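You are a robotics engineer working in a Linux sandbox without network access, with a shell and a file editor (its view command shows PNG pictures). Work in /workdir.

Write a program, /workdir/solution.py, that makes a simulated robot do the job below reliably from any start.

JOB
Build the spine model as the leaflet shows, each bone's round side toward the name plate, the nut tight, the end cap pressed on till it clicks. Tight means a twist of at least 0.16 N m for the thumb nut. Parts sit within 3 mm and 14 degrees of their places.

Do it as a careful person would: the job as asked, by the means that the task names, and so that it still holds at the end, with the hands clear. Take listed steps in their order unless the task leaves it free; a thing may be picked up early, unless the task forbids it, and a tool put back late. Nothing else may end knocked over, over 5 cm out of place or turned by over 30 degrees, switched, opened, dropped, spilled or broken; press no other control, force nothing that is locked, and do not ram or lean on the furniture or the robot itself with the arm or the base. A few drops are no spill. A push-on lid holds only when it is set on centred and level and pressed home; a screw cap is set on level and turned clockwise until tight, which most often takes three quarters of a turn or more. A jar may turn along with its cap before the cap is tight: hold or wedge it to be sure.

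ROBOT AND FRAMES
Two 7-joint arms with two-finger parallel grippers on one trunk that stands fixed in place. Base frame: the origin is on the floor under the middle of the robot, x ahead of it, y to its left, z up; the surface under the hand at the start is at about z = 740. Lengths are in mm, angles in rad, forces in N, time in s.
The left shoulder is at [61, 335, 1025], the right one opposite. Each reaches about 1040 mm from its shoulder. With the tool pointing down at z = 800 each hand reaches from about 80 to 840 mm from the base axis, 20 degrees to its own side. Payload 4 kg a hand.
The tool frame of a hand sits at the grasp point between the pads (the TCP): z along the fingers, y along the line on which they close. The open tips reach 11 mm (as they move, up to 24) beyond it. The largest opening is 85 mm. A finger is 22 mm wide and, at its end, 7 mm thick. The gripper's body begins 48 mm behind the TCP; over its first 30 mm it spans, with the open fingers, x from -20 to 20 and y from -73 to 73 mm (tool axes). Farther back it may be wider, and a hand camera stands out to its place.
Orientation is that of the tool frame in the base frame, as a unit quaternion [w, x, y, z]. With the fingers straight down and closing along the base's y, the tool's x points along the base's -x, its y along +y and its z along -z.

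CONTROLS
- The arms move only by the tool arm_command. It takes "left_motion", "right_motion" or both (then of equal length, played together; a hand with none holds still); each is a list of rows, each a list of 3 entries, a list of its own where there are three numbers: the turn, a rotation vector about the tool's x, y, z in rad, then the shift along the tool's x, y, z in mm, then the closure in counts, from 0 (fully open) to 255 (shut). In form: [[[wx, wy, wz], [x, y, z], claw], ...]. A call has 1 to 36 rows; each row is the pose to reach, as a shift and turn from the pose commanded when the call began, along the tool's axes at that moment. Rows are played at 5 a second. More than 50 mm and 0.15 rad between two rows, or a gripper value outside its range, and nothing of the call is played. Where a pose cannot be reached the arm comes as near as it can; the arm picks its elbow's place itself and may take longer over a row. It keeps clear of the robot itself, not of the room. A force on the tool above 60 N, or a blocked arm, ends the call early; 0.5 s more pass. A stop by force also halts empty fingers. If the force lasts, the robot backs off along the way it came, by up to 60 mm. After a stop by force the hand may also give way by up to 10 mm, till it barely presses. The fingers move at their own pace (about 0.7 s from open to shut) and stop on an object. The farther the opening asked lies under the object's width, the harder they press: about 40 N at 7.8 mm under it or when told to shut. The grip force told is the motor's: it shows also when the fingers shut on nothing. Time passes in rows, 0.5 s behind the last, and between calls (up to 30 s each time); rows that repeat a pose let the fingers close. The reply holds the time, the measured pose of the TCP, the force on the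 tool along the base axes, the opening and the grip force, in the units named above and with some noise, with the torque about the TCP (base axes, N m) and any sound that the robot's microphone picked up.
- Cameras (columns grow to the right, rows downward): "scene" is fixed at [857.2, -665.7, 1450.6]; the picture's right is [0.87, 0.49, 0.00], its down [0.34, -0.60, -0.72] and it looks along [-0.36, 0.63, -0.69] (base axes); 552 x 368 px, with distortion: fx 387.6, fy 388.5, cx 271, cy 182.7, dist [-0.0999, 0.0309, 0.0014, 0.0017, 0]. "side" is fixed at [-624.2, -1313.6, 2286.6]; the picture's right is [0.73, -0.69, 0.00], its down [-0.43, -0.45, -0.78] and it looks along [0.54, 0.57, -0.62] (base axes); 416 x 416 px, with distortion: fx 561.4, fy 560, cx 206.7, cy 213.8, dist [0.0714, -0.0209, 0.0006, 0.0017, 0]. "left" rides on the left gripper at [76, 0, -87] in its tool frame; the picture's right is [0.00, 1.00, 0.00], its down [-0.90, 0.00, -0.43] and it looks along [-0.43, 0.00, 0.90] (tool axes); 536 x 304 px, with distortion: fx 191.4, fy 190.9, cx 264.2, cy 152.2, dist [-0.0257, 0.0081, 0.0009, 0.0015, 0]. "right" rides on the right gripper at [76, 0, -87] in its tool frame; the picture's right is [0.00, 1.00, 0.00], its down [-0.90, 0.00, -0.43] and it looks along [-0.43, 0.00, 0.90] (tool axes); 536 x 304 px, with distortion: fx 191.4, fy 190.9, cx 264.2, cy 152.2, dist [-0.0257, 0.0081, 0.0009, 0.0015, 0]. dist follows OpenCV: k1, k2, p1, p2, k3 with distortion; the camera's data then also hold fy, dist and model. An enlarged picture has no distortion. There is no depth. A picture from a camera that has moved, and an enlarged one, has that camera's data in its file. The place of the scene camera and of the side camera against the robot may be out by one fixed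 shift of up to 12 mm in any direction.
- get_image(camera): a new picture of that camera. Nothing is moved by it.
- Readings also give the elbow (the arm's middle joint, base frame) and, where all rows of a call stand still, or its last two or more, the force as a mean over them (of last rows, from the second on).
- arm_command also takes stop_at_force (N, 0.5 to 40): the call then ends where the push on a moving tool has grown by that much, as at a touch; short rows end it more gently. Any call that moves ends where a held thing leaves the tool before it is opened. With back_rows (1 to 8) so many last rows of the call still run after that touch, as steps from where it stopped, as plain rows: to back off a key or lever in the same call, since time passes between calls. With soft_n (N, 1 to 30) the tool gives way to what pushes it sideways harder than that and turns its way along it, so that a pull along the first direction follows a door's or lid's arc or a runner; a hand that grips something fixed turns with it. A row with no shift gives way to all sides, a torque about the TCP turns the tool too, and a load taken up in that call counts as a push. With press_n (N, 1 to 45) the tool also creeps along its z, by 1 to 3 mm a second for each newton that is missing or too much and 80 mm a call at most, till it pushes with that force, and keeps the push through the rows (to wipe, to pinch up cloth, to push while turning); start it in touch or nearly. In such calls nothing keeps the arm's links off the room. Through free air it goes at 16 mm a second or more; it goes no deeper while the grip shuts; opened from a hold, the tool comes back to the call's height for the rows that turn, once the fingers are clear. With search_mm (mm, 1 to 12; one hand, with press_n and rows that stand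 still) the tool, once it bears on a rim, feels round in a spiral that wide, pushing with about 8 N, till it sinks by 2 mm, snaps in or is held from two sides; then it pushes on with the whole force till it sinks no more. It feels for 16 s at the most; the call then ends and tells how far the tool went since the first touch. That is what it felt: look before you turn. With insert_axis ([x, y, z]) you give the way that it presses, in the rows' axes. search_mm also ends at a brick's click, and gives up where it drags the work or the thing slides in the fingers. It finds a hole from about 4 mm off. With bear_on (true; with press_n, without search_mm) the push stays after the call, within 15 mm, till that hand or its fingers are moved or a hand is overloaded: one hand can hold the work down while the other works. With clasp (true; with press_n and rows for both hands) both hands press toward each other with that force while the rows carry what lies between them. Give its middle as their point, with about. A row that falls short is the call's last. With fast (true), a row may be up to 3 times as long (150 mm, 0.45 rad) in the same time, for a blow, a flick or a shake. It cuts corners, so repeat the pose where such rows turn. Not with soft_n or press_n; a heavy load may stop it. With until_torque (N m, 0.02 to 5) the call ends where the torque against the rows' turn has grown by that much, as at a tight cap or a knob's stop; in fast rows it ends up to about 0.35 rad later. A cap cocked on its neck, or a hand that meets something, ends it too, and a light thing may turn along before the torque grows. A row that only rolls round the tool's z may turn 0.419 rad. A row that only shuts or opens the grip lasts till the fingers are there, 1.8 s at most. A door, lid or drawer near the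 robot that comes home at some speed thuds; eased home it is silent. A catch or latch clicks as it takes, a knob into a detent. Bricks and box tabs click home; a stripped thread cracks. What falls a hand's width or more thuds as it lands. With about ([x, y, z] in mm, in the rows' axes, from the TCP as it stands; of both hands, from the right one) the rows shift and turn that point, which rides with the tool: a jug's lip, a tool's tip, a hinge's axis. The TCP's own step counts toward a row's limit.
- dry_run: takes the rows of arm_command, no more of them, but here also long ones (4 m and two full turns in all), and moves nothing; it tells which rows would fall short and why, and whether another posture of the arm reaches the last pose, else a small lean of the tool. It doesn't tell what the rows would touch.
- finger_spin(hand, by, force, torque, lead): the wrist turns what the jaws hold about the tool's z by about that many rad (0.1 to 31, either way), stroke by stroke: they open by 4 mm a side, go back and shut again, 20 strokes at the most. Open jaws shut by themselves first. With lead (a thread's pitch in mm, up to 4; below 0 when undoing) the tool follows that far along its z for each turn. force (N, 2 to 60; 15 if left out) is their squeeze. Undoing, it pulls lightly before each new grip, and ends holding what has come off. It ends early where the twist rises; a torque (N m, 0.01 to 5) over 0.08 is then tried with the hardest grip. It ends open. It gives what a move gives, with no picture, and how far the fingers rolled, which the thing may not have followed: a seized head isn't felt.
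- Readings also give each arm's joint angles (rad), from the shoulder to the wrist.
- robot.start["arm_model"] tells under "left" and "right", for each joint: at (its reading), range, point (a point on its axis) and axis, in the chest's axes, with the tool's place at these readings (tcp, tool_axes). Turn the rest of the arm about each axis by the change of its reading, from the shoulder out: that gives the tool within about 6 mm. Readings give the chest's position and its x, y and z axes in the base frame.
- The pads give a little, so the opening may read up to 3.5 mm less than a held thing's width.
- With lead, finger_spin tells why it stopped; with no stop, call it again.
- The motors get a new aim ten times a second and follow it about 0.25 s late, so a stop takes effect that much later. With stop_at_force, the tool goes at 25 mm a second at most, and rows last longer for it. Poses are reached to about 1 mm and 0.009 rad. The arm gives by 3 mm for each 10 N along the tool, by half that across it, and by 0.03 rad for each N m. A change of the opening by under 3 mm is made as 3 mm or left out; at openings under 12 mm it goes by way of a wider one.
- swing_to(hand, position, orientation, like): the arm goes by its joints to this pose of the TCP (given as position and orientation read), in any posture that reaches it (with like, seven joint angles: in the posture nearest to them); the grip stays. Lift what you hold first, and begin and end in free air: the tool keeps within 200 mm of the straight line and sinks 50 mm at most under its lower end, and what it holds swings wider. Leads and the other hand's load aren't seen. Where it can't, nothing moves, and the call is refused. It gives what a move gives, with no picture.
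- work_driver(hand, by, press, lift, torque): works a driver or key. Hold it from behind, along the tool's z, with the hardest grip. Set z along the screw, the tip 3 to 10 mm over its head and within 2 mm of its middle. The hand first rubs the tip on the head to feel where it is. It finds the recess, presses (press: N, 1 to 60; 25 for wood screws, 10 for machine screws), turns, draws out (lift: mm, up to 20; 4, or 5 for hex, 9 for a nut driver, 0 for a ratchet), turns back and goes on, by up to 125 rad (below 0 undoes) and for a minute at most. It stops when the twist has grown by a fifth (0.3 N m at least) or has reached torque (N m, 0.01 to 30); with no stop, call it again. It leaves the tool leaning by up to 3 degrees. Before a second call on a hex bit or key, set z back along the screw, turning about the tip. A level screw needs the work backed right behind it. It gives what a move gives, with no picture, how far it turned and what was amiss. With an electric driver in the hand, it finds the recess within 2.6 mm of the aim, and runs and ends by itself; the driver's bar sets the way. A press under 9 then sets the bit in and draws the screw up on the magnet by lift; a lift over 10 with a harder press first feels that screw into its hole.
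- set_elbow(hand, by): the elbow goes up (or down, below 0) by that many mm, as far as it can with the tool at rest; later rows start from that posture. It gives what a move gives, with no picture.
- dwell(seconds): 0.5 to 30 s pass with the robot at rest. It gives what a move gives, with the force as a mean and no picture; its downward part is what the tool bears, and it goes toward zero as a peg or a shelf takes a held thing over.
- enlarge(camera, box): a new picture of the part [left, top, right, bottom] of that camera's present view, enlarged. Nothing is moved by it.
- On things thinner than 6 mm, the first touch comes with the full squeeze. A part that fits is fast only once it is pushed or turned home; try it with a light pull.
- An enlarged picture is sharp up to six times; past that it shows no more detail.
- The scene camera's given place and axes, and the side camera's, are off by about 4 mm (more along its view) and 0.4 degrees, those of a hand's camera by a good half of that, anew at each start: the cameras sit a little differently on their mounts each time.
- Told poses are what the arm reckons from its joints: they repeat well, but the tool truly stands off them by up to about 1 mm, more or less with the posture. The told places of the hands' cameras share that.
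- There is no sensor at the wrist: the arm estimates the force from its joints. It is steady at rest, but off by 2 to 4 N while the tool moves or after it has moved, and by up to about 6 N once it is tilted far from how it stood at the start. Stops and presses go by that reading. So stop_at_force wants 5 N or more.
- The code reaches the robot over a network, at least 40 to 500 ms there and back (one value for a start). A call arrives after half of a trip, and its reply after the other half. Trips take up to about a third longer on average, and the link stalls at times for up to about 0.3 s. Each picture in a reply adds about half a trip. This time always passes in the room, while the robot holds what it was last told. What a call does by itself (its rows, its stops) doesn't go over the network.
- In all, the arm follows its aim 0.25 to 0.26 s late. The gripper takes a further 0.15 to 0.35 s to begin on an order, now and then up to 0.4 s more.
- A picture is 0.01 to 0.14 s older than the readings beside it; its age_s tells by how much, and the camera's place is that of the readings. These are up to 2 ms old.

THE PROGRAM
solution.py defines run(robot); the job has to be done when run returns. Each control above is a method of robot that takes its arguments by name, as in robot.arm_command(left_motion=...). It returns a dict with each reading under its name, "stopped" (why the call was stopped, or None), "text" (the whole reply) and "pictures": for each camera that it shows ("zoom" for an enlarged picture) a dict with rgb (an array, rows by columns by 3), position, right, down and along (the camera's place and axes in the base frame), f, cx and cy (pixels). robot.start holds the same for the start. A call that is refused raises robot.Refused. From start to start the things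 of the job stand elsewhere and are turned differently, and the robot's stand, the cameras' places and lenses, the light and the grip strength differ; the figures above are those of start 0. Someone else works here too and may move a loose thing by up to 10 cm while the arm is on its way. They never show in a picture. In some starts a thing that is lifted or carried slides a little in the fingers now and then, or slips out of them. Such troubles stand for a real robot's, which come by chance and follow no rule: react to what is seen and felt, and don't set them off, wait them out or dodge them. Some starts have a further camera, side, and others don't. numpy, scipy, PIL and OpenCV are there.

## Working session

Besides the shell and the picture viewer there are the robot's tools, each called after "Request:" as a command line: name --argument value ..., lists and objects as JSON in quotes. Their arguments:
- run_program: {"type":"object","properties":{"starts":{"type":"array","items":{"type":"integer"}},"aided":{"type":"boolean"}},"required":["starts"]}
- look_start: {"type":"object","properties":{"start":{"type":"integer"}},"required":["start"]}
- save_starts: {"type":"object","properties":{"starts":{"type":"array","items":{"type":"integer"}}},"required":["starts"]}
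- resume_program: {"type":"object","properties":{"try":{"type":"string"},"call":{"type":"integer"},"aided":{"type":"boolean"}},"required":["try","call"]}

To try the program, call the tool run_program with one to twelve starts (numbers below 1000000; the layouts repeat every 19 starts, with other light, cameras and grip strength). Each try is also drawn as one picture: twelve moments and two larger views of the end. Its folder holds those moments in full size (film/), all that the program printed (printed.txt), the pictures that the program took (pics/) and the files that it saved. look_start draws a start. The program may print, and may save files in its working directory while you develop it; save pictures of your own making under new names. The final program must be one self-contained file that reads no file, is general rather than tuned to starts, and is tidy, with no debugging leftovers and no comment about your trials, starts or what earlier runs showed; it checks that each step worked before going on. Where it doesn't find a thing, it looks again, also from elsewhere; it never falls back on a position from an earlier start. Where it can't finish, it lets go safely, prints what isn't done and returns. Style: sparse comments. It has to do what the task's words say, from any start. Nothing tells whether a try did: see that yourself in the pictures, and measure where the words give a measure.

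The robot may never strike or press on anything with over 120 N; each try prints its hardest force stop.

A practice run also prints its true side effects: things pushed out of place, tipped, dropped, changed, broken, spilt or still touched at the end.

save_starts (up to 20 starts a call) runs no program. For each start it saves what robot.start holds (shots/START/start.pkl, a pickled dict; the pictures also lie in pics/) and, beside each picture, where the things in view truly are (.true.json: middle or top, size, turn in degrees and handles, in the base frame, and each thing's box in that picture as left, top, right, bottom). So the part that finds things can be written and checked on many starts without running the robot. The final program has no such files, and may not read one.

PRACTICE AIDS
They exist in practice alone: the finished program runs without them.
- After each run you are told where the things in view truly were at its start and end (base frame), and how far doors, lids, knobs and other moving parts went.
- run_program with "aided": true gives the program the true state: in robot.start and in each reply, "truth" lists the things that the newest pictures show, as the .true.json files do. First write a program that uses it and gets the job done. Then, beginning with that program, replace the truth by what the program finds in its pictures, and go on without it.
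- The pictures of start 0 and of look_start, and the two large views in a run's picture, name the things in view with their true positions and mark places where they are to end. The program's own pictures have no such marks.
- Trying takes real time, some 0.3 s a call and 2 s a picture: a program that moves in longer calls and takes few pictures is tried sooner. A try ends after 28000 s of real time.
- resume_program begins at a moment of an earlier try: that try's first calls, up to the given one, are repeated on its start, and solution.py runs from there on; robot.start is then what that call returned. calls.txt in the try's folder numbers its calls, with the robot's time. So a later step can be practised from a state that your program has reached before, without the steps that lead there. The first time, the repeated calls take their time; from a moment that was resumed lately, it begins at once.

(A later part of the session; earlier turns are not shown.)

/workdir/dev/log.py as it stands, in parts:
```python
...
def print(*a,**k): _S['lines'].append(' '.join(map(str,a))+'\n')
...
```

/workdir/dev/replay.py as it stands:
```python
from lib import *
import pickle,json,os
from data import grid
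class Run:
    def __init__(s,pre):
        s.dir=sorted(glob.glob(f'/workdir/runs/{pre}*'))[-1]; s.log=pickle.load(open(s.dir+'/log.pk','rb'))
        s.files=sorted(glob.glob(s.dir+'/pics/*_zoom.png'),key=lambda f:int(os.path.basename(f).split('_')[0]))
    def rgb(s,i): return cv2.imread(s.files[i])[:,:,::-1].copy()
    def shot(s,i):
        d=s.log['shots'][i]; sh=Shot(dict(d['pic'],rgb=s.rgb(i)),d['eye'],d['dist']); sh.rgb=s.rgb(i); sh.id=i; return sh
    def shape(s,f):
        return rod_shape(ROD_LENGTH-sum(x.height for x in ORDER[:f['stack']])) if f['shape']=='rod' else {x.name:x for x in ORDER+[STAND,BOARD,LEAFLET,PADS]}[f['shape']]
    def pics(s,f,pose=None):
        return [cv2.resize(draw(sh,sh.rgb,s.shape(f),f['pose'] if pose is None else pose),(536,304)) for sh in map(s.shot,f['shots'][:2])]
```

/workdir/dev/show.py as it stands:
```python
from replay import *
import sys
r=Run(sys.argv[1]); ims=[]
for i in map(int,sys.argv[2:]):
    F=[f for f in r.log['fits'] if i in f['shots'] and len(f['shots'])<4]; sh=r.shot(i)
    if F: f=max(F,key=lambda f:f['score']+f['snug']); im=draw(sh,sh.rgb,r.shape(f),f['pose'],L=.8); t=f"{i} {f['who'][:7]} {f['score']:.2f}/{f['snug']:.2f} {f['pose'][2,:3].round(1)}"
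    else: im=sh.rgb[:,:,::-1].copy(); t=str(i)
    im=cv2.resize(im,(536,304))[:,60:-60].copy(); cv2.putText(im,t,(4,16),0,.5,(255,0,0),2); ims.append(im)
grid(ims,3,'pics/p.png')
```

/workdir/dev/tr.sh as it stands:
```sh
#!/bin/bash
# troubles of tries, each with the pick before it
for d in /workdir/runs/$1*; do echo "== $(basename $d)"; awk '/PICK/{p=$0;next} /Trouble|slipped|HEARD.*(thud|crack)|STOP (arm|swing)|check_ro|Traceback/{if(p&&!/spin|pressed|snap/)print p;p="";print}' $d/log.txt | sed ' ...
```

Request:
run_program --starts '[100,101,102,103,104,105,106,107,108,109,110,111]'

```text
start 100: the program ran to its end; ended at 1097 s after 591 calls; force stops 0; side effects: none; picture: runs/038_start100/film.png
truly, at the start (base frame, mm): sacrum middle [687.0, -160.0, 780.0], turned -57.0 degrees; spinal disc middle [463.0, -120.0, 753.0], turned 168.0 degrees; red-tipped vertebra middle [678.0, 175.0, 764.0], turned -96.0 degrees; spinal disc middle [495.0, -200.0, 753.0], turned -97.0 degrees; yellow-tipped vertebra middle [707.0, -287.0, 764.0], turned -170.0 degrees; spinal disc middle [303.0, -319.0, 744.0], turned -103.0 degrees; green-tipped vertebra middle [473.0, 313.0, 764.0], turned 180.0 degrees; spinal disc middle [409.0, 30.0, 744.0], turned 77.0 degrees; blue-tipped vertebra middle [538.0, 166.0, 764.0], turned 33.0 degrees; spinal disc middle [565.0, -200.0, 753.0], turned -81.0 degrees; purple-tipped vertebra middle [655.0, 319.0, 764.0], turned -69.0 degrees; spinal disc middle [551.0, -264.0, 753.0], turned 20.0 degrees; steel collar middle [758.0, 86.0, 753.0], turned 15.0 degrees; thumb nut middle [744.0, -33.0, 755.0], turned 130.0 degrees; end cap middle [740.0, 46.0, 757.0], turned -139.0 degrees; spine stand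 middle [560.0, 17.0, 892.0], turned -90.0 degrees
truly, at the end (base frame, mm): sacrum middle [559.0, 17.0, 794.0], turned -90.0 degrees; spinal disc middle [552.0, 17.0, 895.0], turned 90.0 degrees; red-tipped vertebra middle [575.0, 17.0, 847.0], turned -90.0 degrees; spinal disc middle [552.0, 17.0, 861.0], turned -90.0 degrees; yellow-tipped vertebra middle [575.0, 18.0, 881.0], turned -87.0 degrees; spinal disc middle [552.0, 17.0, 997.0], turned 91.0 degrees; green-tipped vertebra middle [575.0, 17.0, 915.0], turned -90.0 degrees; spinal disc middle [552.0, 17.0, 827.0], turned 91.0 degrees; blue-tipped vertebra middle [575.0, 17.0, 949.0], turned -90.0 degrees; spinal disc middle [552.0, 17.0, 929.0], turned -90.0 degrees; purple-tipped vertebra middle [576.0, 17.0, 982.0], turned -90.0 degrees; spinal disc middle [552.0, 17.0, 963.0], turned -90.0 degrees; steel collar middle [552.0, 17.0, 1006.0], turned -7.0 degrees; thumb nut middle [552.0, 17.0, 1018.0], turned 104.0 degrees; end cap middle [552.0, 17.0, 1035.0], turned -168.0 degrees
calls 591 cpu 96 troubles 1 | The spine model is built.

start 101: the program ran to its end; ended at 1802 s after 853 calls; force stops 0; side effects: none; picture: runs/038_start101/film.png
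truly, at the start (base frame, mm): sacrum middle [653.0, -134.0, 780.0], turned 75.0 degrees; spinal disc middle [408.0, 86.0, 744.0], turned -13.0 degrees; red-tipped vertebra middle [707.0, 196.0, 764.0], turned 82.0 degrees; spinal disc middle [501.0, -282.0, 753.0], turned 1.0 degrees; yellow-tipped vertebra middle [683.0, -261.0, 764.0], turned 159.0 degrees; spinal disc middle [346.0, -287.0, 744.0], turned 12.0 degrees; green-tipped vertebra middle [528.0, 282.0, 764.0], turned -1.0 degrees; spinal disc middle [418.0, -9.0, 744.0], turned 35.0 degrees; blue-tipped vertebra middle [569.0, 172.0, 764.0], turned 166.0 degrees; spinal disc middle [565.0, -200.0, 753.0], turned -81.0 degrees; purple-tipped vertebra middle [718.0, 321.0, 764.0], turned 171.0 degrees; spinal disc middle [565.0, -282.0, 753.0], turned -90.0 degrees; steel collar middle [685.0, 52.0, 753.0], turned -36.0 degrees; thumb nut middle [753.0, 7.0, 755.0], turned 131.0 degrees; end cap middle [757.0, -153.0, 757.0], turned -102.0 degrees; spine stand middle [560.0, 17.0, 892.0], turned -90.0 degrees
truly, at the end (base frame, mm): sacrum middle [559.0, 17.0, 794.0], turned -90.0 degrees; spinal disc middle [552.0, 17.0, 827.0], turned 90.0 degrees; red-tipped vertebra middle [576.0, 17.0, 847.0], turned -90.0 degrees; spinal disc middle [553.0, 17.0, 963.0], turned -90.0 degrees; yellow-tipped vertebra middle [575.0, 17.0, 881.0], turned -90.0 degrees; spinal disc middle [552.0, 17.0, 997.0], turned -89.0 degrees; green-tipped vertebra middle [576.0, 17.0, 915.0], turned -90.0 degrees; spinal disc middle [553.0, 17.0, 895.0], turned -90.0 degrees; blue-tipped vertebra middle [576.0, 17.0, 949.0], turned -90.0 degrees; spinal disc middle [553.0, 17.0, 861.0], turned -90.0 degrees; purple-tipped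 vertebra middle [576.0, 17.0, 982.0], turned -90.0 degrees; spinal disc middle [553.0, 17.0, 929.0], turned -89.0 degrees; steel collar middle [552.0, 17.0, 1006.0], turned -37.0 degrees; thumb nut middle [552.0, 17.0, 1018.0], turned 155.0 degrees; end cap middle [552.0, 17.0, 1035.0], turned -101.0 degrees
calls 853 cpu 150 troubles 5 | The spine model is built.

start 102: the program ran to its end; ended at 1241 s after 616 calls; force stops 0; side effects: none; picture: runs/038_start102/film.png
truly, at the start (base frame, mm): sacrum middle [715.0, -87.0, 780.0], turned 112.0 degrees; spinal disc middle [356.0, 1.0, 744.0], turned 147.0 degrees; red-tipped vertebra middle [723.0, 215.0, 764.0], turned 162.0 degrees; spinal disc middle [497.0, -170.0, 753.0], turned 2.0 degrees; yellow-tipped vertebra middle [739.0, -214.0, 764.0], turned -81.0 degrees; spinal disc middle [377.0, -198.0, 744.0], turned -4.0 degrees; green-tipped vertebra middle [530.0, 277.0, 764.0], turned -75.0 degrees; spinal disc middle [424.0, 78.0, 744.0], turned -60.0 degrees; blue-tipped vertebra middle [398.0, 198.0, 755.0], turned 86.0 degrees; spinal disc middle [565.0, -150.0, 753.0], turned -81.0 degrees; purple-tipped vertebra middle [689.0, 394.0, 764.0], turned 102.0 degrees; spinal disc middle [518.0, -248.0, 753.0], turned -127.0 degrees; steel collar middle [665.0, 27.0, 753.0], turned 79.0 degrees; thumb nut middle [678.0, 116.0, 755.0], turned 38.0 degrees; end cap middle [748.0, 31.0, 757.0], turned -31.0 degrees; spine stand middle [560.0, 67.0, 892.0], turned -90.0 degrees
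truly, at the end (base frame, mm): sacrum middle [559.0, 67.0, 794.0], turned -89.0 degrees; spinal disc middle [552.0, 67.0, 997.0], turned 90.0 degrees; red-tipped vertebra middle [575.0, 67.0, 847.0], turned -89.0 degrees; spinal disc middle [552.0, 67.0, 827.0], turned -89.0 degrees; yellow-tipped vertebra middle [575.0, 67.0, 881.0], turned -90.0 degrees; spinal disc middle [552.0, 67.0, 963.0], turned -89.0 degrees; green-tipped vertebra middle [575.0, 67.0, 915.0], turned -90.0 degrees; spinal disc middle [552.0, 67.0, 895.0], turned -90.0 degrees; blue-tipped vertebra middle [576.0, 67.0, 949.0], turned -90.0 degrees; spinal disc middle [552.0, 67.0, 929.0], turned -90.0 degrees; purple-tipped vertebra middle [575.0, 67.0, 982.0], turned -89.0 degrees; spinal disc middle [552.0, 67.0, 861.0], turned -89.0 degrees; steel collar middle [552.0, 67.0, 1006.0], turned 78.0 degrees; thumb nut middle [552.0, 67.0, 1018.0], turned 39.0 degrees; end cap middle [552.0, 67.0, 1035.0], turned -26.0 degrees
calls 616 cpu 95 troubles 0 | The spine model is built.

start 103: the program ran to its end; ended at 1124 s after 546 calls; force stops 0; side effects: none; picture: runs/038_start103/film.png
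truly, at the start (base frame, mm): sacrum middle [677.0, -137.0, 780.0], turned -82.0 degrees; spinal disc middle [495.0, -101.0, 753.0], turned 119.0 degrees; red-tipped vertebra middle [703.0, 162.0, 764.0], turned -170.0 degrees; spinal disc middle [390.0, -206.0, 744.0], turned -109.0 degrees; yellow-tipped vertebra middle [670.0, -299.0, 764.0], turned -96.0 degrees; spinal disc middle [469.0, -272.0, 753.0], turned -121.0 degrees; green-tipped vertebra middle [367.0, 197.0, 755.0], turned 87.0 degrees; spinal disc middle [565.0, -118.0, 753.0], turned -94.0 degrees; blue-tipped vertebra middle [572.0, 264.0, 764.0], turned 101.0 degrees; spinal disc middle [565.0, -200.0, 753.0], turned -81.0 degrees; purple-tipped vertebra middle [683.0, 293.0, 764.0], turned -79.0 degrees; spinal disc middle [530.0, -417.0, 744.0], turned -141.0 degrees; steel collar middle [741.0, 62.0, 753.0], turned 87.0 degrees; thumb nut middle [767.0, -82.0, 752.0], turned 120.0 degrees; end cap middle [749.0, 16.0, 757.0], turned -177.0 degrees; spine stand middle [560.0, 17.0, 892.0], turned -90.0 degrees
truly, at the end (base frame, mm): sacrum middle [559.0, 17.0, 794.0], turned -89.0 degrees; spinal disc middle [552.0, 17.0, 895.0], turned 91.0 degrees; red-tipped vertebra middle [576.0, 17.0, 847.0], turned -90.0 degrees; spinal disc middle [552.0, 17.0, 929.0], turned -90.0 degrees; yellow-tipped vertebra middle [576.0, 17.0, 881.0], turned -90.0 degrees; spinal disc middle [552.0, 17.0, 861.0], turned -90.0 degrees; green-tipped vertebra middle [575.0, 17.0, 915.0], turned -90.0 degrees; spinal disc middle [552.0, 18.0, 827.0], turned -90.0 degrees; blue-tipped vertebra middle [576.0, 17.0, 949.0], turned -90.0 degrees; spinal disc middle [552.0, 17.0, 963.0], turned -90.0 degrees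; purple-tipped vertebra middle [576.0, 18.0, 982.0], turned -90.0 degrees; spinal disc middle [552.0, 17.0, 997.0], turned -90.0 degrees; steel collar middle [552.0, 17.0, 1006.0], turned 111.0 degrees; thumb nut middle [552.0, 17.0, 1018.0], turned 140.0 degrees; end cap middle [552.0, 17.0, 1035.0], turned 155.0 degrees
calls 546 cpu 85 troubles 0 | The spine model is built.

start 104: the program ran to its end; ended at 1402 s after 819 calls; force stops 0; side effects: none; picture: runs/038_start104/film.png
truly, at the start (base frame, mm): sacrum middle [677.0, -187.0, 780.0], turned -82.0 degrees; spinal disc middle [396.0, -97.0, 744.0], turned 97.0 degrees; red-tipped vertebra middle [734.0, 151.0, 764.0], turned -4.0 degrees; spinal disc middle [393.0, -256.0, 744.0], turned 143.0 degrees; yellow-tipped vertebra middle [673.0, -328.0, 764.0], turned -163.0 degrees; spinal disc middle [430.0, -367.0, 744.0], turned -4.0 degrees; green-tipped vertebra middle [426.0, 57.0, 755.0], turned 0.0 degrees; spinal disc middle [531.0, -164.0, 753.0], turned 153.0 degrees; blue-tipped vertebra middle [540.0, 218.0, 764.0], turned 20.0 degrees; spinal disc middle [571.0, -277.0, 753.0], turned 49.0 degrees; purple-tipped vertebra middle [678.0, 261.0, 764.0], turned -80.0 degrees; spinal disc middle [559.0, -459.0, 744.0], turned 134.0 degrees; steel collar middle [704.0, -23.0, 753.0], turned -41.0 degrees; thumb nut middle [743.0, -141.0, 755.0], turned -126.0 degrees; end cap middle [772.0, 14.0, 747.0], turned 92.0 degrees; spine stand middle [560.0, -33.0, 892.0], turned -90.0 degrees
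truly, at the end (base frame, mm): sacrum middle [559.0, -32.0, 794.0], turned -88.0 degrees; spinal disc middle [552.0, -33.0, 895.0], turned 92.0 degrees; red-tipped vertebra middle [575.0, -32.0, 847.0], turned -88.0 degrees; spinal disc middle [552.0, -33.0, 963.0], turned 90.0 degrees; yellow-tipped vertebra middle [575.0, -32.0, 881.0], turned -88.0 degrees; spinal disc middle [552.0, -33.0, 997.0], turned -89.0 degrees; green-tipped vertebra middle [575.0, -32.0, 915.0], turned -88.0 degrees; spinal disc middle [552.0, -33.0, 827.0], turned 92.0 degrees; blue-tipped vertebra middle [575.0, -33.0, 949.0], turned -89.0 degrees; spinal disc middle [552.0, -33.0, 861.0], turned 92.0 degrees; purple-tipped vertebra middle [576.0, -32.0, 982.0], turned -88.0 degrees; spinal disc middle [552.0, -33.0, 929.0], turned -88.0 degrees; steel collar middle [552.0, -33.0, 1006.0], turned -41.0 degrees; thumb nut middle [552.0, -33.0, 1018.0], turned -155.0 degrees; end cap middle [552.0, -33.0, 1035.0], turned 68.0 degrees
calls 819 cpu 142 troubles 9 | The spine model is built.

start 105: the program ran to its end; ended at 1147 s after 616 calls; force stops 0; side effects: none; picture: runs/038_start105/film.png
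truly, at the start (base frame, mm): sacrum middle [726.0, -253.0, 780.0], turned -1.0 degrees; spinal disc middle [596.0, 1.0, 753.0], turned -78.0 degrees; red-tipped vertebra middle [728.0, 25.0, 764.0], turned -96.0 degrees; spinal disc middle [602.0, -372.0, 753.0], turned 179.0 degrees; yellow-tipped vertebra middle [783.0, -429.0, 764.0], turned 98.0 degrees; spinal disc middle [534.0, -453.0, 753.0], turned 0.0 degrees; green-tipped vertebra middle [418.0, 48.0, 755.0], turned 100.0 degrees; spinal disc middle [495.0, -109.0, 750.0], turned -169.0 degrees; blue-tipped vertebra middle [605.0, 104.0, 764.0], turned 14.0 degrees; spinal disc middle [627.0, -531.0, 744.0], turned 91.0 degrees; purple-tipped vertebra middle [753.0, 172.0, 764.0], turned 81.0 degrees; spinal disc middle [615.0, -432.0, 753.0], turned -90.0 degrees; steel collar middle [745.0, -71.0, 753.0], turned 90.0 degrees; thumb nut middle [727.0, -129.0, 755.0], turned 111.0 degrees; end cap middle [759.0, -203.0, 757.0], turned -80.0 degrees; spine stand middle [610.0, -133.0, 892.0], turned -90.0 degrees
truly, at the end (base frame, mm): sacrum middle [610.0, -133.0, 794.0], turned -93.0 degrees; spinal disc middle [602.0, -133.0, 861.0], turned -93.0 degrees; red-tipped vertebra middle [625.0, -134.0, 847.0], turned -93.0 degrees; spinal disc middle [602.0, -133.0, 895.0], turned -93.0 degrees; yellow-tipped vertebra middle [625.0, -134.0, 881.0], turned -93.0 degrees; spinal disc middle [602.0, -133.0, 827.0], turned -93.0 degrees; green-tipped vertebra middle [626.0, -134.0, 915.0], turned -92.0 degrees; spinal disc middle [602.0, -133.0, 997.0], turned 87.0 degrees; blue-tipped vertebra middle [625.0, -134.0, 949.0], turned -93.0 degrees; spinal disc middle [602.0, -133.0, 963.0], turned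 87.0 degrees; purple-tipped vertebra middle [626.0, -134.0, 982.0], turned -92.0 degrees; spinal disc middle [602.0, -133.0, 929.0], turned -93.0 degrees; steel collar middle [602.0, -133.0, 1006.0], turned 88.0 degrees; thumb nut middle [602.0, -133.0, 1018.0], turned 112.0 degrees; end cap middle [602.0, -133.0, 1035.0], turned -20.0 degrees
calls 616 cpu 95 troubles 0 | The spine model is built.

start 106: the program ran to its end; ended at 1326 s after 846 calls; force stops 0; side effects: none; picture: runs/038_start106/film.png
truly, at the start (base frame, mm): sacrum middle [722.0, -152.0, 780.0], turned -127.0 degrees; spinal disc middle [390.0, -105.0, 744.0], turned -99.0 degrees; red-tipped vertebra middle [706.0, 197.0, 764.0], turned 139.0 degrees; spinal disc middle [365.0, -207.0, 744.0], turned 133.0 degrees; yellow-tipped vertebra middle [715.0, -279.0, 764.0], turned 116.0 degrees; spinal disc middle [495.0, -282.0, 753.0], turned -87.0 degrees; green-tipped vertebra middle [494.0, 308.0, 764.0], turned 28.0 degrees; spinal disc middle [446.0, 138.0, 749.0], turned -75.0 degrees; blue-tipped vertebra middle [405.0, 18.0, 755.0], turned 103.0 degrees; spinal disc middle [561.0, -280.0, 753.0], turned -40.0 degrees; purple-tipped vertebra middle [669.0, 351.0, 764.0], turned -67.0 degrees; spinal disc middle [533.0, -383.0, 744.0], turned -111.0 degrees; steel collar middle [741.0, -12.0, 753.0], turned 144.0 degrees; thumb nut middle [689.0, -44.0, 755.0], turned 58.0 degrees; end cap middle [747.0, 51.0, 757.0], turned -16.0 degrees; spine stand middle [560.0, 17.0, 892.0], turned -90.0 degrees
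truly, at the end (base frame, mm): sacrum middle [559.0, 17.0, 794.0], turned -90.0 degrees; spinal disc middle [552.0, 17.0, 861.0], turned -89.0 degrees; red-tipped vertebra middle [575.0, 17.0, 847.0], turned -89.0 degrees; spinal disc middle [552.0, 17.0, 895.0], turned 91.0 degrees; yellow-tipped vertebra middle [575.0, 17.0, 881.0], turned -89.0 degrees; spinal disc middle [495.0, -282.0, 753.0], turned -87.0 degrees; green-tipped vertebra middle [479.0, 328.0, 789.0], turned -48.0 degrees; spinal disc middle [446.0, 138.0, 749.0], turned -75.0 degrees; blue-tipped vertebra middle [405.0, 18.0, 755.0], turned 103.0 degrees; spinal disc middle [552.0, 17.0, 827.0], turned -89.0 degrees; purple-tipped vertebra middle [669.0, 351.0, 764.0], turned -67.0 degrees; spinal disc middle [533.0, -383.0, 744.0], turned -111.0 degrees; steel collar middle [741.0, -12.0, 753.0], turned 144.0 degrees; thumb nut middle [689.0, -44.0, 755.0], turned 58.0 degrees; end cap middle [747.0, 51.0, 757.0], turned -16.0 degrees
calls 846 cpu 400 troubles 13 | The end cap has not clicked.

start 107: the program ran to its end; ended at 1200 s after 640 calls; force stops 0; side effects: none; picture: runs/038_start107/film.png
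truly, at the start (base frame, mm): sacrum middle [677.0, -87.0, 780.0], turned -82.0 degrees; spinal disc middle [410.0, 213.0, 744.0], turned -107.0 degrees; red-tipped vertebra middle [728.0, 255.0, 764.0], turned 103.0 degrees; spinal disc middle [495.0, -150.0, 753.0], turned -97.0 degrees; yellow-tipped vertebra middle [664.0, -229.0, 764.0], turned 119.0 degrees; spinal disc middle [365.0, -222.0, 744.0], turned -43.0 degrees; green-tipped vertebra middle [568.0, 281.0, 764.0], turned 71.0 degrees; spinal disc middle [565.0, -68.0, 753.0], turned -94.0 degrees; blue-tipped vertebra middle [400.0, 334.0, 755.0], turned 132.0 degrees; spinal disc middle [565.0, -150.0, 753.0], turned -81.0 degrees; purple-tipped vertebra middle [729.0, 368.0, 764.0], turned -99.0 degrees; spinal disc middle [565.0, -232.0, 753.0], turned -90.0 degrees; steel collar middle [746.0, -108.0, 753.0], turned -95.0 degrees; thumb nut middle [741.0, 51.0, 755.0], turned -38.0 degrees; end cap middle [660.0, 65.0, 757.0], turned 29.0 degrees; spine stand middle [560.0, 67.0, 892.0], turned -90.0 degrees
truly, at the end (base frame, mm): sacrum middle [559.0, 67.0, 794.0], turned -90.0 degrees; spinal disc middle [552.0, 67.0, 895.0], turned -90.0 degrees; red-tipped vertebra middle [575.0, 65.0, 847.0], turned -95.0 degrees; spinal disc middle [552.0, 67.0, 861.0], turned -91.0 degrees; yellow-tipped vertebra middle [575.0, 68.0, 881.0], turned -90.0 degrees; spinal disc middle [552.0, 67.0, 963.0], turned -90.0 degrees; green-tipped vertebra middle [576.0, 67.0, 915.0], turned -89.0 degrees; spinal disc middle [552.0, 67.0, 827.0], turned -91.0 degrees; blue-tipped vertebra middle [576.0, 67.0, 949.0], turned -90.0 degrees; spinal disc middle [552.0, 67.0, 997.0], turned -89.0 degrees;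 purple-tipped vertebra middle [576.0, 67.0, 982.0], turned -90.0 degrees; spinal disc middle [552.0, 67.0, 929.0], turned -90.0 degrees; steel collar middle [552.0, 67.0, 1006.0], turned -94.0 degrees; thumb nut middle [552.0, 67.0, 1018.0], turned -33.0 degrees; end cap middle [552.0, 67.0, 1035.0], turned 30.0 degrees
calls 640 cpu 105 troubles 1 | The spine model is built.

start 108: the program ran to its end; ended at 1140 s after 624 calls; force stops 0; side effects: none; picture: runs/038_start108/film.png
truly, at the start (base frame, mm): sacrum middle [740.0, -256.0, 780.0], turned 114.0 degrees; spinal disc middle [416.0, -139.0, 744.0], turned 123.0 degrees; red-tipped vertebra middle [639.0, 59.0, 764.0], turned -86.0 degrees; spinal disc middle [495.0, -350.0, 753.0], turned -97.0 degrees; yellow-tipped vertebra middle [754.0, -415.0, 764.0], turned -125.0 degrees; spinal disc middle [458.0, -468.0, 753.0], turned 20.0 degrees; green-tipped vertebra middle [485.0, 149.0, 764.0], turned 169.0 degrees; spinal disc middle [605.0, -262.0, 753.0], turned 103.0 degrees; blue-tipped vertebra middle [455.0, 19.0, 762.0], turned -101.0 degrees; spinal disc middle [565.0, -350.0, 753.0], turned -81.0 degrees; purple-tipped vertebra middle [738.0, 64.0, 764.0], turned 177.0 degrees; spinal disc middle [524.0, -451.0, 753.0], turned -5.0 degrees; steel collar middle [659.0, -254.0, 753.0], turned -97.0 degrees; thumb nut middle [757.0, -139.0, 755.0], turned -30.0 degrees; end cap middle [759.0, -90.0, 757.0], turned -141.0 degrees; spine stand middle [560.0, -133.0, 892.0], turned -90.0 degrees
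truly, at the end (base frame, mm): sacrum middle [559.0, -133.0, 794.0], turned -90.0 degrees; spinal disc middle [552.0, -133.0, 827.0], turned 90.0 degrees; red-tipped vertebra middle [575.0, -132.0, 847.0], turned -90.0 degrees; spinal disc middle [552.0, -132.0, 861.0], turned -90.0 degrees; yellow-tipped vertebra middle [575.0, -133.0, 881.0], turned -90.0 degrees; spinal disc middle [552.0, -133.0, 997.0], turned -90.0 degrees; green-tipped vertebra middle [575.0, -133.0, 915.0], turned -89.0 degrees; spinal disc middle [552.0, -133.0, 895.0], turned 90.0 degrees; blue-tipped vertebra middle [575.0, -132.0, 949.0], turned -87.0 degrees; spinal disc middle [552.0, -133.0, 963.0], turned -90.0 degrees; purple-tipped vertebra middle [575.0, -133.0, 982.0], turned -90.0 degrees; spinal disc middle [552.0, -133.0, 929.0], turned 90.0 degrees; steel collar middle [552.0, -133.0, 1006.0], turned -97.0 degrees; thumb nut middle [552.0, -133.0, 1018.0], turned -24.0 degrees; end cap middle [552.0, -133.0, 1035.0], turned -112.0 degrees
calls 624 cpu 100 troubles 1 | The spine model is built.

start 109: the program ran to its end; ended at 1522 s after 737 calls; force stops 0; side effects: none; picture: runs/038_start109/film.png
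truly, at the start (base frame, mm): sacrum middle [697.0, -258.0, 780.0], turned 12.0 degrees; spinal disc middle [414.0, -155.0, 744.0], turned 118.0 degrees; red-tipped vertebra middle [650.0, 24.0, 764.0], turned 152.0 degrees; spinal disc middle [501.0, -562.0, 744.0], turned -169.0 degrees; yellow-tipped vertebra middle [689.0, -421.0, 764.0], turned 102.0 degrees; spinal disc middle [446.0, -448.0, 750.0], turned 170.0 degrees; green-tipped vertebra middle [445.0, 152.0, 761.0], turned 119.0 degrees; spinal disc middle [526.0, -243.0, 753.0], turned 10.0 degrees; blue-tipped vertebra middle [397.0, -51.0, 755.0], turned 95.0 degrees; spinal disc middle [535.0, -344.0, 753.0], turned -143.0 degrees; purple-tipped vertebra middle [712.0, 144.0, 764.0], turned -98.0 degrees; spinal disc middle [565.0, -432.0, 753.0], turned -90.0 degrees; steel collar middle [682.0, -92.0, 753.0], turned 117.0 degrees; thumb nut middle [736.0, -170.0, 755.0], turned -84.0 degrees; end cap middle [756.0, -91.0, 757.0], turned -126.0 degrees; spine stand middle [560.0, -133.0, 892.0], turned -90.0 degrees
truly, at the end (base frame, mm): sacrum middle [559.0, -133.0, 794.0], turned -92.0 degrees; spinal disc middle [552.0, -133.0, 895.0], turned -92.0 degrees; red-tipped vertebra middle [576.0, -133.0, 847.0], turned -92.0 degrees; spinal disc middle [552.0, -132.0, 827.0], turned -92.0 degrees; yellow-tipped vertebra middle [575.0, -133.0, 881.0], turned -92.0 degrees; spinal disc middle [552.0, -133.0, 929.0], turned 88.0 degrees; green-tipped vertebra middle [575.0, -133.0, 915.0], turned -92.0 degrees; spinal disc middle [552.0, -132.0, 997.0], turned -92.0 degrees; blue-tipped vertebra middle [575.0, -133.0, 949.0], turned -92.0 degrees; spinal disc middle [552.0, -132.0, 861.0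], turned -92.0 degrees; purple-tipped vertebra middle [575.0, -133.0, 982.0], turned -92.0 degrees; spinal disc middle [552.0, -132.0, 963.0], turned -92.0 degrees; steel collar middle [552.0, -133.0, 1006.0], turned 116.0 degrees; thumb nut middle [552.0, -133.0, 1018.0], turned -84.0 degrees; end cap middle [552.0, -133.0, 1035.0], turned -93.0 degrees
calls 737 cpu 174 troubles 6 | The spine model is built.

start 110: the program ran to its end; ended at 1174 s after 603 calls; force stops 0; side effects: none; picture: runs/038_start110/film.png
truly, at the start (base frame, mm): sacrum middle [677.0, -237.0, 780.0], turned -82.0 degrees; spinal disc middle [482.0, -203.0, 753.0], turned 42.0 degrees; red-tipped vertebra middle [704.0, 114.0, 764.0], turned -144.0 degrees; spinal disc middle [495.0, -300.0, 753.0], turned -97.0 degrees; yellow-tipped vertebra middle [701.0, -394.0, 764.0], turned -2.0 degrees; spinal disc middle [366.0, -364.0, 744.0], turned 165.0 degrees; green-tipped vertebra middle [388.0, 78.0, 755.0], turned -56.0 degrees; spinal disc middle [583.0, -196.0, 753.0], turned -164.0 degrees; blue-tipped vertebra middle [438.0, -85.0, 761.0], turned 89.0 degrees; spinal disc middle [565.0, -300.0, 753.0], turned -81.0 degrees; purple-tipped vertebra middle [689.0, 252.0, 764.0], turned 59.0 degrees; spinal disc middle [565.0, -382.0, 753.0], turned -90.0 degrees; steel collar middle [744.0, -226.0, 753.0], turned 45.0 degrees; thumb nut middle [693.0, -133.0, 755.0], turned -140.0 degrees; end cap middle [751.0, -97.0, 757.0], turned 60.0 degrees; spine stand middle [560.0, -83.0, 892.0], turned -90.0 degrees
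truly, at the end (base frame, mm): sacrum middle [560.0, -83.0, 794.0], turned -90.0 degrees; spinal disc middle [552.0, -83.0, 827.0], turned 90.0 degrees; red-tipped vertebra middle [575.0, -83.0, 847.0], turned -90.0 degrees; spinal disc middle [552.0, -83.0, 861.0], turned -91.0 degrees; yellow-tipped vertebra middle [575.0, -83.0, 881.0], turned -89.0 degrees; spinal disc middle [552.0, -83.0, 895.0], turned -90.0 degrees; green-tipped vertebra middle [576.0, -83.0, 915.0], turned -90.0 degrees; spinal disc middle [552.0, -83.0, 929.0], turned -90.0 degrees; blue-tipped vertebra middle [576.0, -83.0, 949.0], turned -90.0 degrees; spinal disc middle [552.0, -83.0, 963.0], turned -90.0 degrees; purple-tipped vertebra middle [576.0, -83.0, 982.0], turned -90.0 degrees; spinal disc middle [552.0, -83.0, 997.0], turned -90.0 degrees; steel collar middle [552.0, -83.0, 1006.0], turned 84.0 degrees; thumb nut middle [552.0, -83.0, 1018.0], turned -103.0 degrees; end cap middle [552.0, -83.0, 1035.0], turned 62.0 degrees
calls 603 cpu 93 troubles 0 | The spine model is built.

start 111: the program ran to its end; ended at 1403 s after 668 calls; force stops 0; side effects: none; picture: runs/038_start111/film.png
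truly, at the start (base frame, mm): sacrum middle [704.0, 70.0, 780.0], turned 2.0 degrees; spinal disc middle [389.0, -35.0, 744.0], turned -178.0 degrees; red-tipped vertebra middle [657.0, 218.0, 764.0], turned -125.0 degrees; spinal disc middle [495.0, -150.0, 753.0], turned -97.0 degrees; yellow-tipped vertebra middle [702.0, -228.0, 764.0], turned -26.0 degrees; spinal disc middle [404.0, -219.0, 744.0], turned -6.0 degrees; green-tipped vertebra middle [402.0, 120.0, 755.0], turned 25.0 degrees; spinal disc middle [443.0, 23.0, 750.0], turned -159.0 degrees; blue-tipped vertebra middle [521.0, 256.0, 764.0], turned 146.0 degrees; spinal disc middle [565.0, -150.0, 753.0], turned -81.0 degrees; purple-tipped vertebra middle [678.0, 361.0, 764.0], turned -80.0 degrees; spinal disc middle [561.0, -345.0, 744.0], turned 143.0 degrees; steel collar middle [665.0, -5.0, 753.0], turned 39.0 degrees; thumb nut middle [739.0, -24.0, 755.0], turned -87.0 degrees; end cap middle [743.0, 145.0, 757.0], turned 58.0 degrees; spine stand middle [560.0, 67.0, 892.0], turned -90.0 degrees
truly, at the end (base frame, mm): sacrum middle [559.0, 67.0, 794.0], turned -90.0 degrees; spinal disc middle [552.0, 67.0, 895.0], turned -90.0 degrees; red-tipped vertebra middle [575.0, 67.0, 847.0], turned -90.0 degrees; spinal disc middle [552.0, 67.0, 861.0], turned -90.0 degrees; yellow-tipped vertebra middle [576.0, 67.0, 881.0], turned -90.0 degrees; spinal disc middle [552.0, 67.0, 827.0], turned 89.0 degrees; green-tipped vertebra middle [575.0, 67.0, 915.0], turned -90.0 degrees; spinal disc middle [552.0, 67.0, 997.0], turned 91.0 degrees; blue-tipped vertebra middle [575.0, 68.0, 949.0], turned -89.0 degrees; spinal disc middle [552.0, 67.0, 929.0], turned -90.0 degrees; purple-tipped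 vertebra middle [576.0, 67.0, 982.0], turned -89.0 degrees; spinal disc middle [552.0, 67.0, 963.0], turned 91.0 degrees; steel collar middle [552.0, 67.0, 1006.0], turned 9.0 degrees; thumb nut middle [552.0, 67.0, 1018.0], turned -54.0 degrees; end cap middle [552.0, 67.0, 1035.0], turned 30.0 degrees
calls 668 cpu 125 troubles 2 | The spine model is built.
```

```bash
cd /workdir; dev/tr.sh 038 130
```

```text
== 038_start100
[450|283] PICK disc left pitch 52 w 47.0 at (565.1 -199.7 753.5) lean 0 
Trouble: swing_to was refused: it found no way there; nothing moved.
== 038_start101
[732|354] PICK disc right pitch 30 w 34.0 at (345.6 -287.3 744.5) lean 0 
[748|363] STOP swing_to stopped (right hand): the held thing left the tool
[748|363] HEARD thud, thud
The disc slipped out of the fingers.
[1137|581] PICK steel collar left pitch 15 w 22 at (684.6 52.5 753.5) lean 0 
Trouble: the steel collar did not go down the rod.
[1208|624] PICK thumb nut left pitch 15 w 29.5 at (752.1 7.3 755.5) lean 0 
[1229|632] STOP swing_to stopped (left hand): the held thing left the tool
[1229|632] HEARD thud
The thumb nut slipped out of the fingers.
Trouble: the thumb nut is not where it was seen.
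[1438|748] PICK thumb nut right pitch 30 w 29.5 at (716.5 1.2 764.8) lean 82 
Trouble: the thumb nut is not to be seen in its place.
[1511|787]   check_rod thumb  0.73/0.60 d (-0.7 0.1 -3.4) (0 0 0) # 205
== 038_start102
== 038_start103
== 038_start104
[741|487] PICK thumb nut left pitch 45 w 29.5 at (743.5 -141.4 755.5) lean 0 
      2 Trouble: the end cap is not where it was seen.
      3 Trouble: no hand can take the end cap from where it lies.
Trouble: the end cap is not where it was seen.
      3 Trouble: no hand can take the end cap from where it lies.
== 038_start105
== 038_start106
[468|283] PICK green left pitch 45 w 46.4 at (493.9 308.2 761.5) lean 0 
[481|291] STOP swing_to stopped (left hand): the held thing left the tool
[481|291] HEARD thud
The green slipped out of the fingers.
      6 Trouble: the green is not where it was seen.
Trouble: the green is not to be seen.
[1004|626]   check_rod green- 0.11/0.38 d (-0.7 -7.1 -11) (1 0 5) # 245
[1010|632]   check_rod green- 0.03/0.22 d (1.9 1.2 -4.6) (-1 1 168) # 247
[1016|638]   check_rod green- 0.02/0.22 d (1 1.4 0.4) (1 1 170) # 249
Trouble: the green is not where it was seen.
Trouble: the green is not to be seen.
[1153|726]   check_rod green- 0.07/0.35 d (-0.1 3.8 2.8) (-1 1 7) # 293
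[1160|732]   check_rod green- 0.03/0.28 d (3.8 4.7 -3.1) (1 1 179) # 295
[1165|738]   check_rod green- 0.03/0.25 d (-4.1 4 -6.2) (-1 0 178) # 297
Trouble: the green is not where it was seen.
Trouble: the green is not to be seen.
[1290|821]   check_rod green- 0.07/0.37 d (-0.8 -1.9 -2) (0 1 -1) # 341
[1298|828]   check_rod green- 0.03/0.27 d (5.5 -3.1 -3.7) (1 1 -167) # 343
[1306|835]   check_rod green- 0.03/0.25 d (-2.6 -8.1 -4.8) (-1 1 164) # 345
Trouble: the green is not where it was seen.
== 038_start107
[470|279] PICK green left pitch 30 w 46.4 at (567.4 281.3 761.5) lean 0 
Trouble: the disc is not where it was seen.
== 038_start108
[348|207] PICK disc right pitch 52 w 47.0 at (605.3 -261.6 753.5) lean 0 
[358|214] STOP arm_command  3 (right hand): the held thing left the tool
The disc slipped out of the fingers.
[360|215] STOP arm_command  1 (right hand): the held thing left the tool
== 038_start109
[80|45] PICK sacrum right pitch 15 w 29.6 at (696.2 -257.2 778.7) lean 0 ASIDE
Trouble: there is no clear way for the left arm.
[138|70] PICK sacrum left pitch 58 w 29.6 at (690.1 -284.9 778.7) lean 0 
[161|80] STOP swing_to stopped (left hand): the arm was blocked
Trouble: the left arm did not arrive (stopped (left hand): the arm was blocked).
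[163|81] STOP swing_to stopped (left hand): the arm was blocked
Trouble: the left arm did not arrive (stopped (left hand): the arm was blocked).
Trouble: the left arm did not arrive (None).
Trouble: the sacrum is not where it was seen.
[1140|609] PICK steel collar right pitch 15 w 22 at (682.3 -91.9 753.5) lean 0 
Trouble: the steel collar did not go down the rod.
== 038_start110
== 038_start111
[566|294] PICK disc right pitch 30 w 47.0 at (565.3 -150.2 753.5) lean 0 
Trouble: the blue is not where it was seen.
[1010|537] PICK thumb nut right pitch 15 w 29.5 at (739 -23.4 755.5) lean 0 
Trouble: the end cap is not where it was seen.
```

```bash
cd /workdir && export OMP_NUM_THREADS=1 OPENBLAS_NUM_THREADS=1; grep -E "SURVEY|measured.* green" runs/038_start106/log.txt | sed 's/stand.*\(gre([^)]*)[L0-9]*\).*/\1/' | cut -c1-110 | head -12; sed -n '/PICK sacrum right/,/PICK disc/p' runs/038_start109/log.txt | cut -c1-200 | head -40; sed -n '/PICK thumb nut right/,$p' runs/038_start101/log.txt | cut -c1-120 | head -16
```

```text
[26|37] SURVEY #22 gre(495 308)
[468|283]   measured True green- (493.9 308.2 761.5) (0 0 1) 0.65 # 70
[512|328] SURVEY #93 gre(491 341)L173
[542|333]   measured False green- (490.7 340.6 764.2) (0.09 -0.07 -0.99) -0.01 # 93
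[579|370] SURVEY #115 gre(451 29)L172
[612|376]   measured False green- (451.1 28.9 753.1) (0.04 -0.12 -0.99) 0.18 # 115
[657|415] SURVEY #137 gre(488 344)L165
[687|420]   measured False green- (488.4 343.7 764.4) (0.16 -0.19 -0.97) -0.01 # 137
[714|454] SURVEY #159 gre(451 28)L176
[751|462]   measured False green- (450.6 27.9 753.6) (0.02 -0.05 -1) 0.16 # 159
[788|500] SURVEY #181 gre(493 338)L174
[819|506]   measured False green- (492.6 337.5 761.6) (0 0.09 -1) -0.02 # 181
[80|45] PICK sacrum right pitch 15 w 29.6 at (696.2 -257.2 778.7) lean 0 ASIDE
[93|50]   pick sacrum 0.38/0.60 d (0.5 -0.3 -0.1) (0 0 -1) # 24
[97|52]   held 29.7 32.2
Trouble: there is no clear way for the left arm.
[138|70]   measure sacrum 0.54/0.56 d (-0.7 0.3 0) (0 0 0) # 25
[138|70]   measured True sacrum (690.1 -284.9 778.7) (0 0 1) 0.54 # 25
[138|70] PICK sacrum left pitch 58 w 29.6 at (690.1 -284.9 778.7) lean 0 
[151|75]   pick sacrum 0.55/0.61 d (1.8 -0.5 0) (0 0 -3) # 27
[155|77]   held 29.7 35.6
[161|80] STOP swing_to stopped (left hand): the arm was blocked; the commanded pose is now the measured one
Trouble: the left arm did not arrive (stopped (left hand): the arm was blocked; the commanded pose is now the measured one).
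[163|81] STOP swing_to stopped (left hand): the arm was blocked; the commanded pose is now the measured one
Trouble: the left arm did not arrive (stopped (left hand): the arm was blocked; the commanded pose is now the measured one).
Trouble: the left arm did not arrive (None).
[205|99]   measure sacrum 0.06/0.24 d (-2 -0.2 0) (0 0 7) # 28
[205|99]   measured False sacrum (690 -283.9 778.7) (0 0 1) 0.03 # 28
Trouble: the sacrum is not where it was seen.
[263|141] SURVEY #50 stand (552.5 -133.1 763) (-0.3) gre(447 152) red(652 23) pur(713 144) dis(534 -343) dis(525 -243) blu(395 -51) dis(564 -431) dis(446 -449) dis(500 -561) dis(412 -155) yel(688 -420
[312|151]   measure sacrum 0.48/0.55 d (0.2 -0.4 0) (0 0 0) # 50
[312|151]   measured True sacrum (725.6 -285.6 778.7) (0 0 1) 0.48 # 50
[312|151] PICK sacrum left pitch 58 w 29.6 at (725.6 -285.6 778.7) lean 0 
[322|155]   pick sacrum 0.59/0.66 d (0.3 -0.4 -0.1) (0 0 0) # 52
[326|157]   held 29.0 35.9
[345|167]   find_rod rod 0.53/0.63 d (0.1 1 0) (0 0 0) # 53
[345|168]   in_hand sacrum 0.55/0.60 d (-0.4 -0.9 -0.1) (0 0 0) # 55
[345|168]   in_hand sacrum 0.55/0.65 d (-0.4 -1.7 -1) (0 0 0) # 55
[364|173]   touch (0 0 4.2) (2.4 -1.1 2.4)
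[364|173]   lowered True (0 0 0.2) F (2.4 -1.1 2.4) w 29.0 rod (552.6 -132.1)
[368|177]   mount sacrum 0.36/0.53 d (-0.1 0.1 0.1) (0 0 -1) # 56
[384|185]   measure disc 0.93/0.88 d (0 0 0) (0 0 0) # 57
[384|185]   measured True disc (500.9 -561.8 744.5) (0 0 1) 0.93 # 57
[384|185] PICK disc right pitch 52 w 47.0 at (500.9 -561.8 744.5) lean 0 
[1374|723] PICK thumb nut right pitch 132 w 29.5 at (716.7 -0.5 755.5) lean 180 ASIDE
[1396|729]   pick thumb  0.75/0.69 d (-0.1 -0.6 -0.6) (0 0 0) # 197
[1401|731]   held 28.0 29.9
[1438|748]   measure thumb  0.77/0.54 d (0 1.3 0) (0 0 1) # 198
[1438|748]   measured True thumb  (716.5 1.2 764.8) (-0.99 0 0.14) 0.78 # 198
[1438|748] PICK thumb nut right pitch 30 w 29.5 at (716.5 1.2 764.8) lean 82 
[1462|755]   pick thumb  0.52/0.45 d (0.3 0.5 0) (0 0 0) # 200
[1467|757]   held 27.6 29.5
[1475|763]   find_rod rod 0.53/0.70 d (1.4 -0.6 -0.6) (0 0 0) # 201
[1475|764]   in_hand thumb  0.34/0.45 d (0.6 -0.1 0.1) (0 0 0) # 203
[1475|764]   in_hand thumb  0.39/0.49 d (0.9 0.5 -0.8) (1 2 0) # 203
[1482|767]   touch (-0.4 -0.2 19.5) (-1 -1.3 -1.7)
[1483|768]   touch (-0.5 -0.2 19.4) (-2.2 -1.4 -2.3)
[1486|770]   touch (0.6 -0.2 20.2) (-0.2 0.5 -0.6)
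[1491|773]   lowered True (-1.5 0.3 -1.9) F (-2 -2.2 3.4) w 27.6 rod (553.1 16.9)
[1495|777]   mount thumb  0.45/0.45 d (-1.7 -0.3 -3) (0 0 0) # 204
```

```bash
cd /workdir && export OMP_NUM_THREADS=1 OPENBLAS_NUM_THREADS=1; dev/py dev/show.py 038_start106 93 94 137; cp pics/p.png pics/a.png; dev/py dev/show.py 038_start101 198 200 203 204 205 206; python3 -c "
import cv2,numpy as np,glob
a=np.vstack([cv2.imread('pics/a.png'),cv2.imread('pics/p.png')]);cv2.imwrite('pics/p.png',a)"; ls runs/038_start109/film; dev/py - <<'E'
from rebuild import *
r=Run('038_start109')
for n,name,a,o in r.log['calls']:
    if 53<=n<=92: print(n,round(o['t']),name[:5],a.get('hand',[k for k in a if 'motion' in k]),np.round(a.get('position',[0])), 'L',np.round(o['left_position']),np.round(o['left_contact_force']),'elb',np.round(o['left_elbow']),'w',o['left_grip_width'],(o['stopped'] or '')[:30])
E
```

```text
00_0s.png
01_35s.png
02_104s.png
03_154s.png
04_219s.png
05_331s.png
06_508s.png
07_702s.png
08_920s.png
09_1076s.png
10_1304s.png
11_1522s.png
53 98 swing right [ 651. -287.  865.] L [ 330.  340. 1105.] [ 0.  0. -0.] elb [  27.  423. 1434.] w 85.1 
54 101 arm_c ['right_motion'] [0] L [ 330.  340. 1105.] [ 0.  0. -0.] elb [  27.  423. 1434.] w 85.1 
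55 104 arm_c ['right_motion'] [0] L [ 330.  340. 1105.] [ 0.  0. -0.] elb [  27.  423. 1434.] w 85.1 
56 104 arm_c ['right_motion'] [0] L [ 330.  340. 1105.] [ 0.  0. -0.] elb [  27.  423. 1434.] w 85.1 
57 106 arm_c ['right_motion'] [0] L [ 330.  340. 1105.] [ 0.  0. -0.] elb [  27.  423. 1434.] w 85.1 
58 107 arm_c ['right_motion'] [0] L [ 330.  340. 1105.] [ 0.  0. -1.] elb [  27.  423. 1434.] w 85.1 
59 110 swing right [ 512. -327. 1013.] L [ 330.  340. 1105.] [ 1.  0. -0.] elb [  27.  423. 1434.] w 85.1 
60 112 swing right [ 330. -340. 1105.] L [ 330.  340. 1105.] [-0.  0. -0.] elb [  27.  423. 1434.] w 85.1 
61 118 swing left [ 516.  294. 1186.] L [ 516.  293. 1186.] [-1.  0. -0.] elb [  85.  305. 1444.] w 85.1 
62 122 swing left [ 677.  203. 1275.] L [ 677.  203. 1274.] [-2. -1.  0.] elb [ 151.  195. 1413.] w 85.1 
63 125 swing left [ 793.   44. 1326.] L [ 793.   44. 1326.] [-2. -1. -0.] elb [ 218.  103. 1342.] w 85.1 
64 129 swing left [ 842. -165. 1291.] L [ 842. -165. 1291.] [-2. -2. -1.] elb [ 305.   86. 1264.] w 85.1 
65 134 swing left [ 664. -215.  877.] L [ 664. -215.  878.] [-1. -1. -0.] elb [ 137.  -70. 1130.] w 85.1 
66 135 swing left [ 646. -237.  861.] L [ 647. -237.  861.] [-1. -1. -0.] elb [ 128.  -76. 1111.] w 85.1 
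67 136 arm_c ['left_motion'] [0] L [ 647. -237.  862.] [-1. -1. -0.] elb [ 128.  -76. 1111.] w 85.1 
69 138 arm_c ['left_motion'] [0] L [ 646. -288.  862.] [-2. -2. -1.] elb [ 160.  -75. 1082.] w 85.1 
71 145 arm_c ['left_motion'] [0] L [ 647. -287.  861.] [-2. -2. -0.] elb [ 160.  -75. 1082.] w 40.3 
72 146 swing left [ 647. -288.  861.] L [ 646. -288.  862.] [-3. -2. -0.] elb [ 160.  -75. 1082.] w 40.3 
73 149 arm_c ['left_motion'] [0] L [ 646. -288.  812.] [-1. -1. -0.] elb [ 162.  -78. 1049.] w 40.3 
74 151 arm_c ['left_motion'] [0] L [ 647. -288.  801.] [-1. -2. -1.] elb [ 164.  -77. 1041.] w 40.3 
76 154 arm_c ['left_motion'] [0] L [ 647. -288.  801.] [-1. -2. -1.] elb [ 164.  -77. 1042.] w 29.7 
77 155 arm_c ['left_motion'] [0] L [ 646. -287.  861.] [-2. -1. -2.] elb [ 160.  -75. 1083.] w 29.7 
78 161 swing left [ 531. -559.  865.] L [ 531. -559.  864.] [ 2. -2. -1.] elb [ 178.  -74. 1027.] w 29.7 
80 163 swing left [ 651. -504. 1034.] L [ 630. -504.  856.] [-0. -3. -1.] elb [ 258.  -41. 1042.] w 29.7 stopped (left hand): the arm w
81 165 swing left [ 569. -456. 1213.] L [ 608. -501.  919.] [ 2. -6. 14.] elb [ 241.  -44. 1091.] w 29.7 stopped (left hand): the arm w
82 168 swing left [ 587. -513. 1099.] L [ 587. -513. 1105.] [ 1. -1.  1.] elb [ 261.   -4. 1183.] w 29.7 
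83 171 swing left [ 744. -409. 1094.] L [ 744. -408. 1094.] [-0. -2. -2.] elb [ 265.  -16. 1150.] w 29.7 
84 175 swing left [ 800. -253. 1125.] L [ 801. -253. 1125.] [-1. -2. -2.] elb [ 271.  -21. 1120.] w 29.7 
85 178 swing left [ 546. -544.  882.] L [ 546. -544.  882.] [ 1. -3. -1.] elb [ 157.  -79. 1010.] w 29.7 
86 182 swing left [ 649. -415.  935.] L [ 649. -415.  935.] [ 0. -2. -2.] elb [ 167.  -76. 1058.] w 29.7 
87 185 swing left [ 646. -287.  861.] L [ 646. -287.  861.] [-1. -1. -2.] elb [ 176.  -66. 1107.] w 29.7 
88 187 arm_c ['left_motion'] [0] L [ 646. -286.  811.] [-1. -2. -2.] elb [ 177.  -71. 1073.] w 29.7 
89 190 arm_c ['left_motion'] [0] L [ 647. -287.  798.] [-1. -1. -3.] elb [ 178.  -72. 1064.] w 29.7 
90 191 arm_c ['left_motion'] [0] L [ 647. -287.  798.] [-1. -2. -2.] elb [ 178.  -72. 1064.] w 29.7 
91 192 arm_c ['left_motion'] [0] L [ 647. -287.  798.] [-2. -2. -1.] elb [ 178.  -72. 1064.] w 39.9 
92 194 arm_c ['left_motion'] [0] L [ 646. -288.  861.] [-2. -1. -1.] elb [ 175.  -66. 1106.] w 39.9 
```

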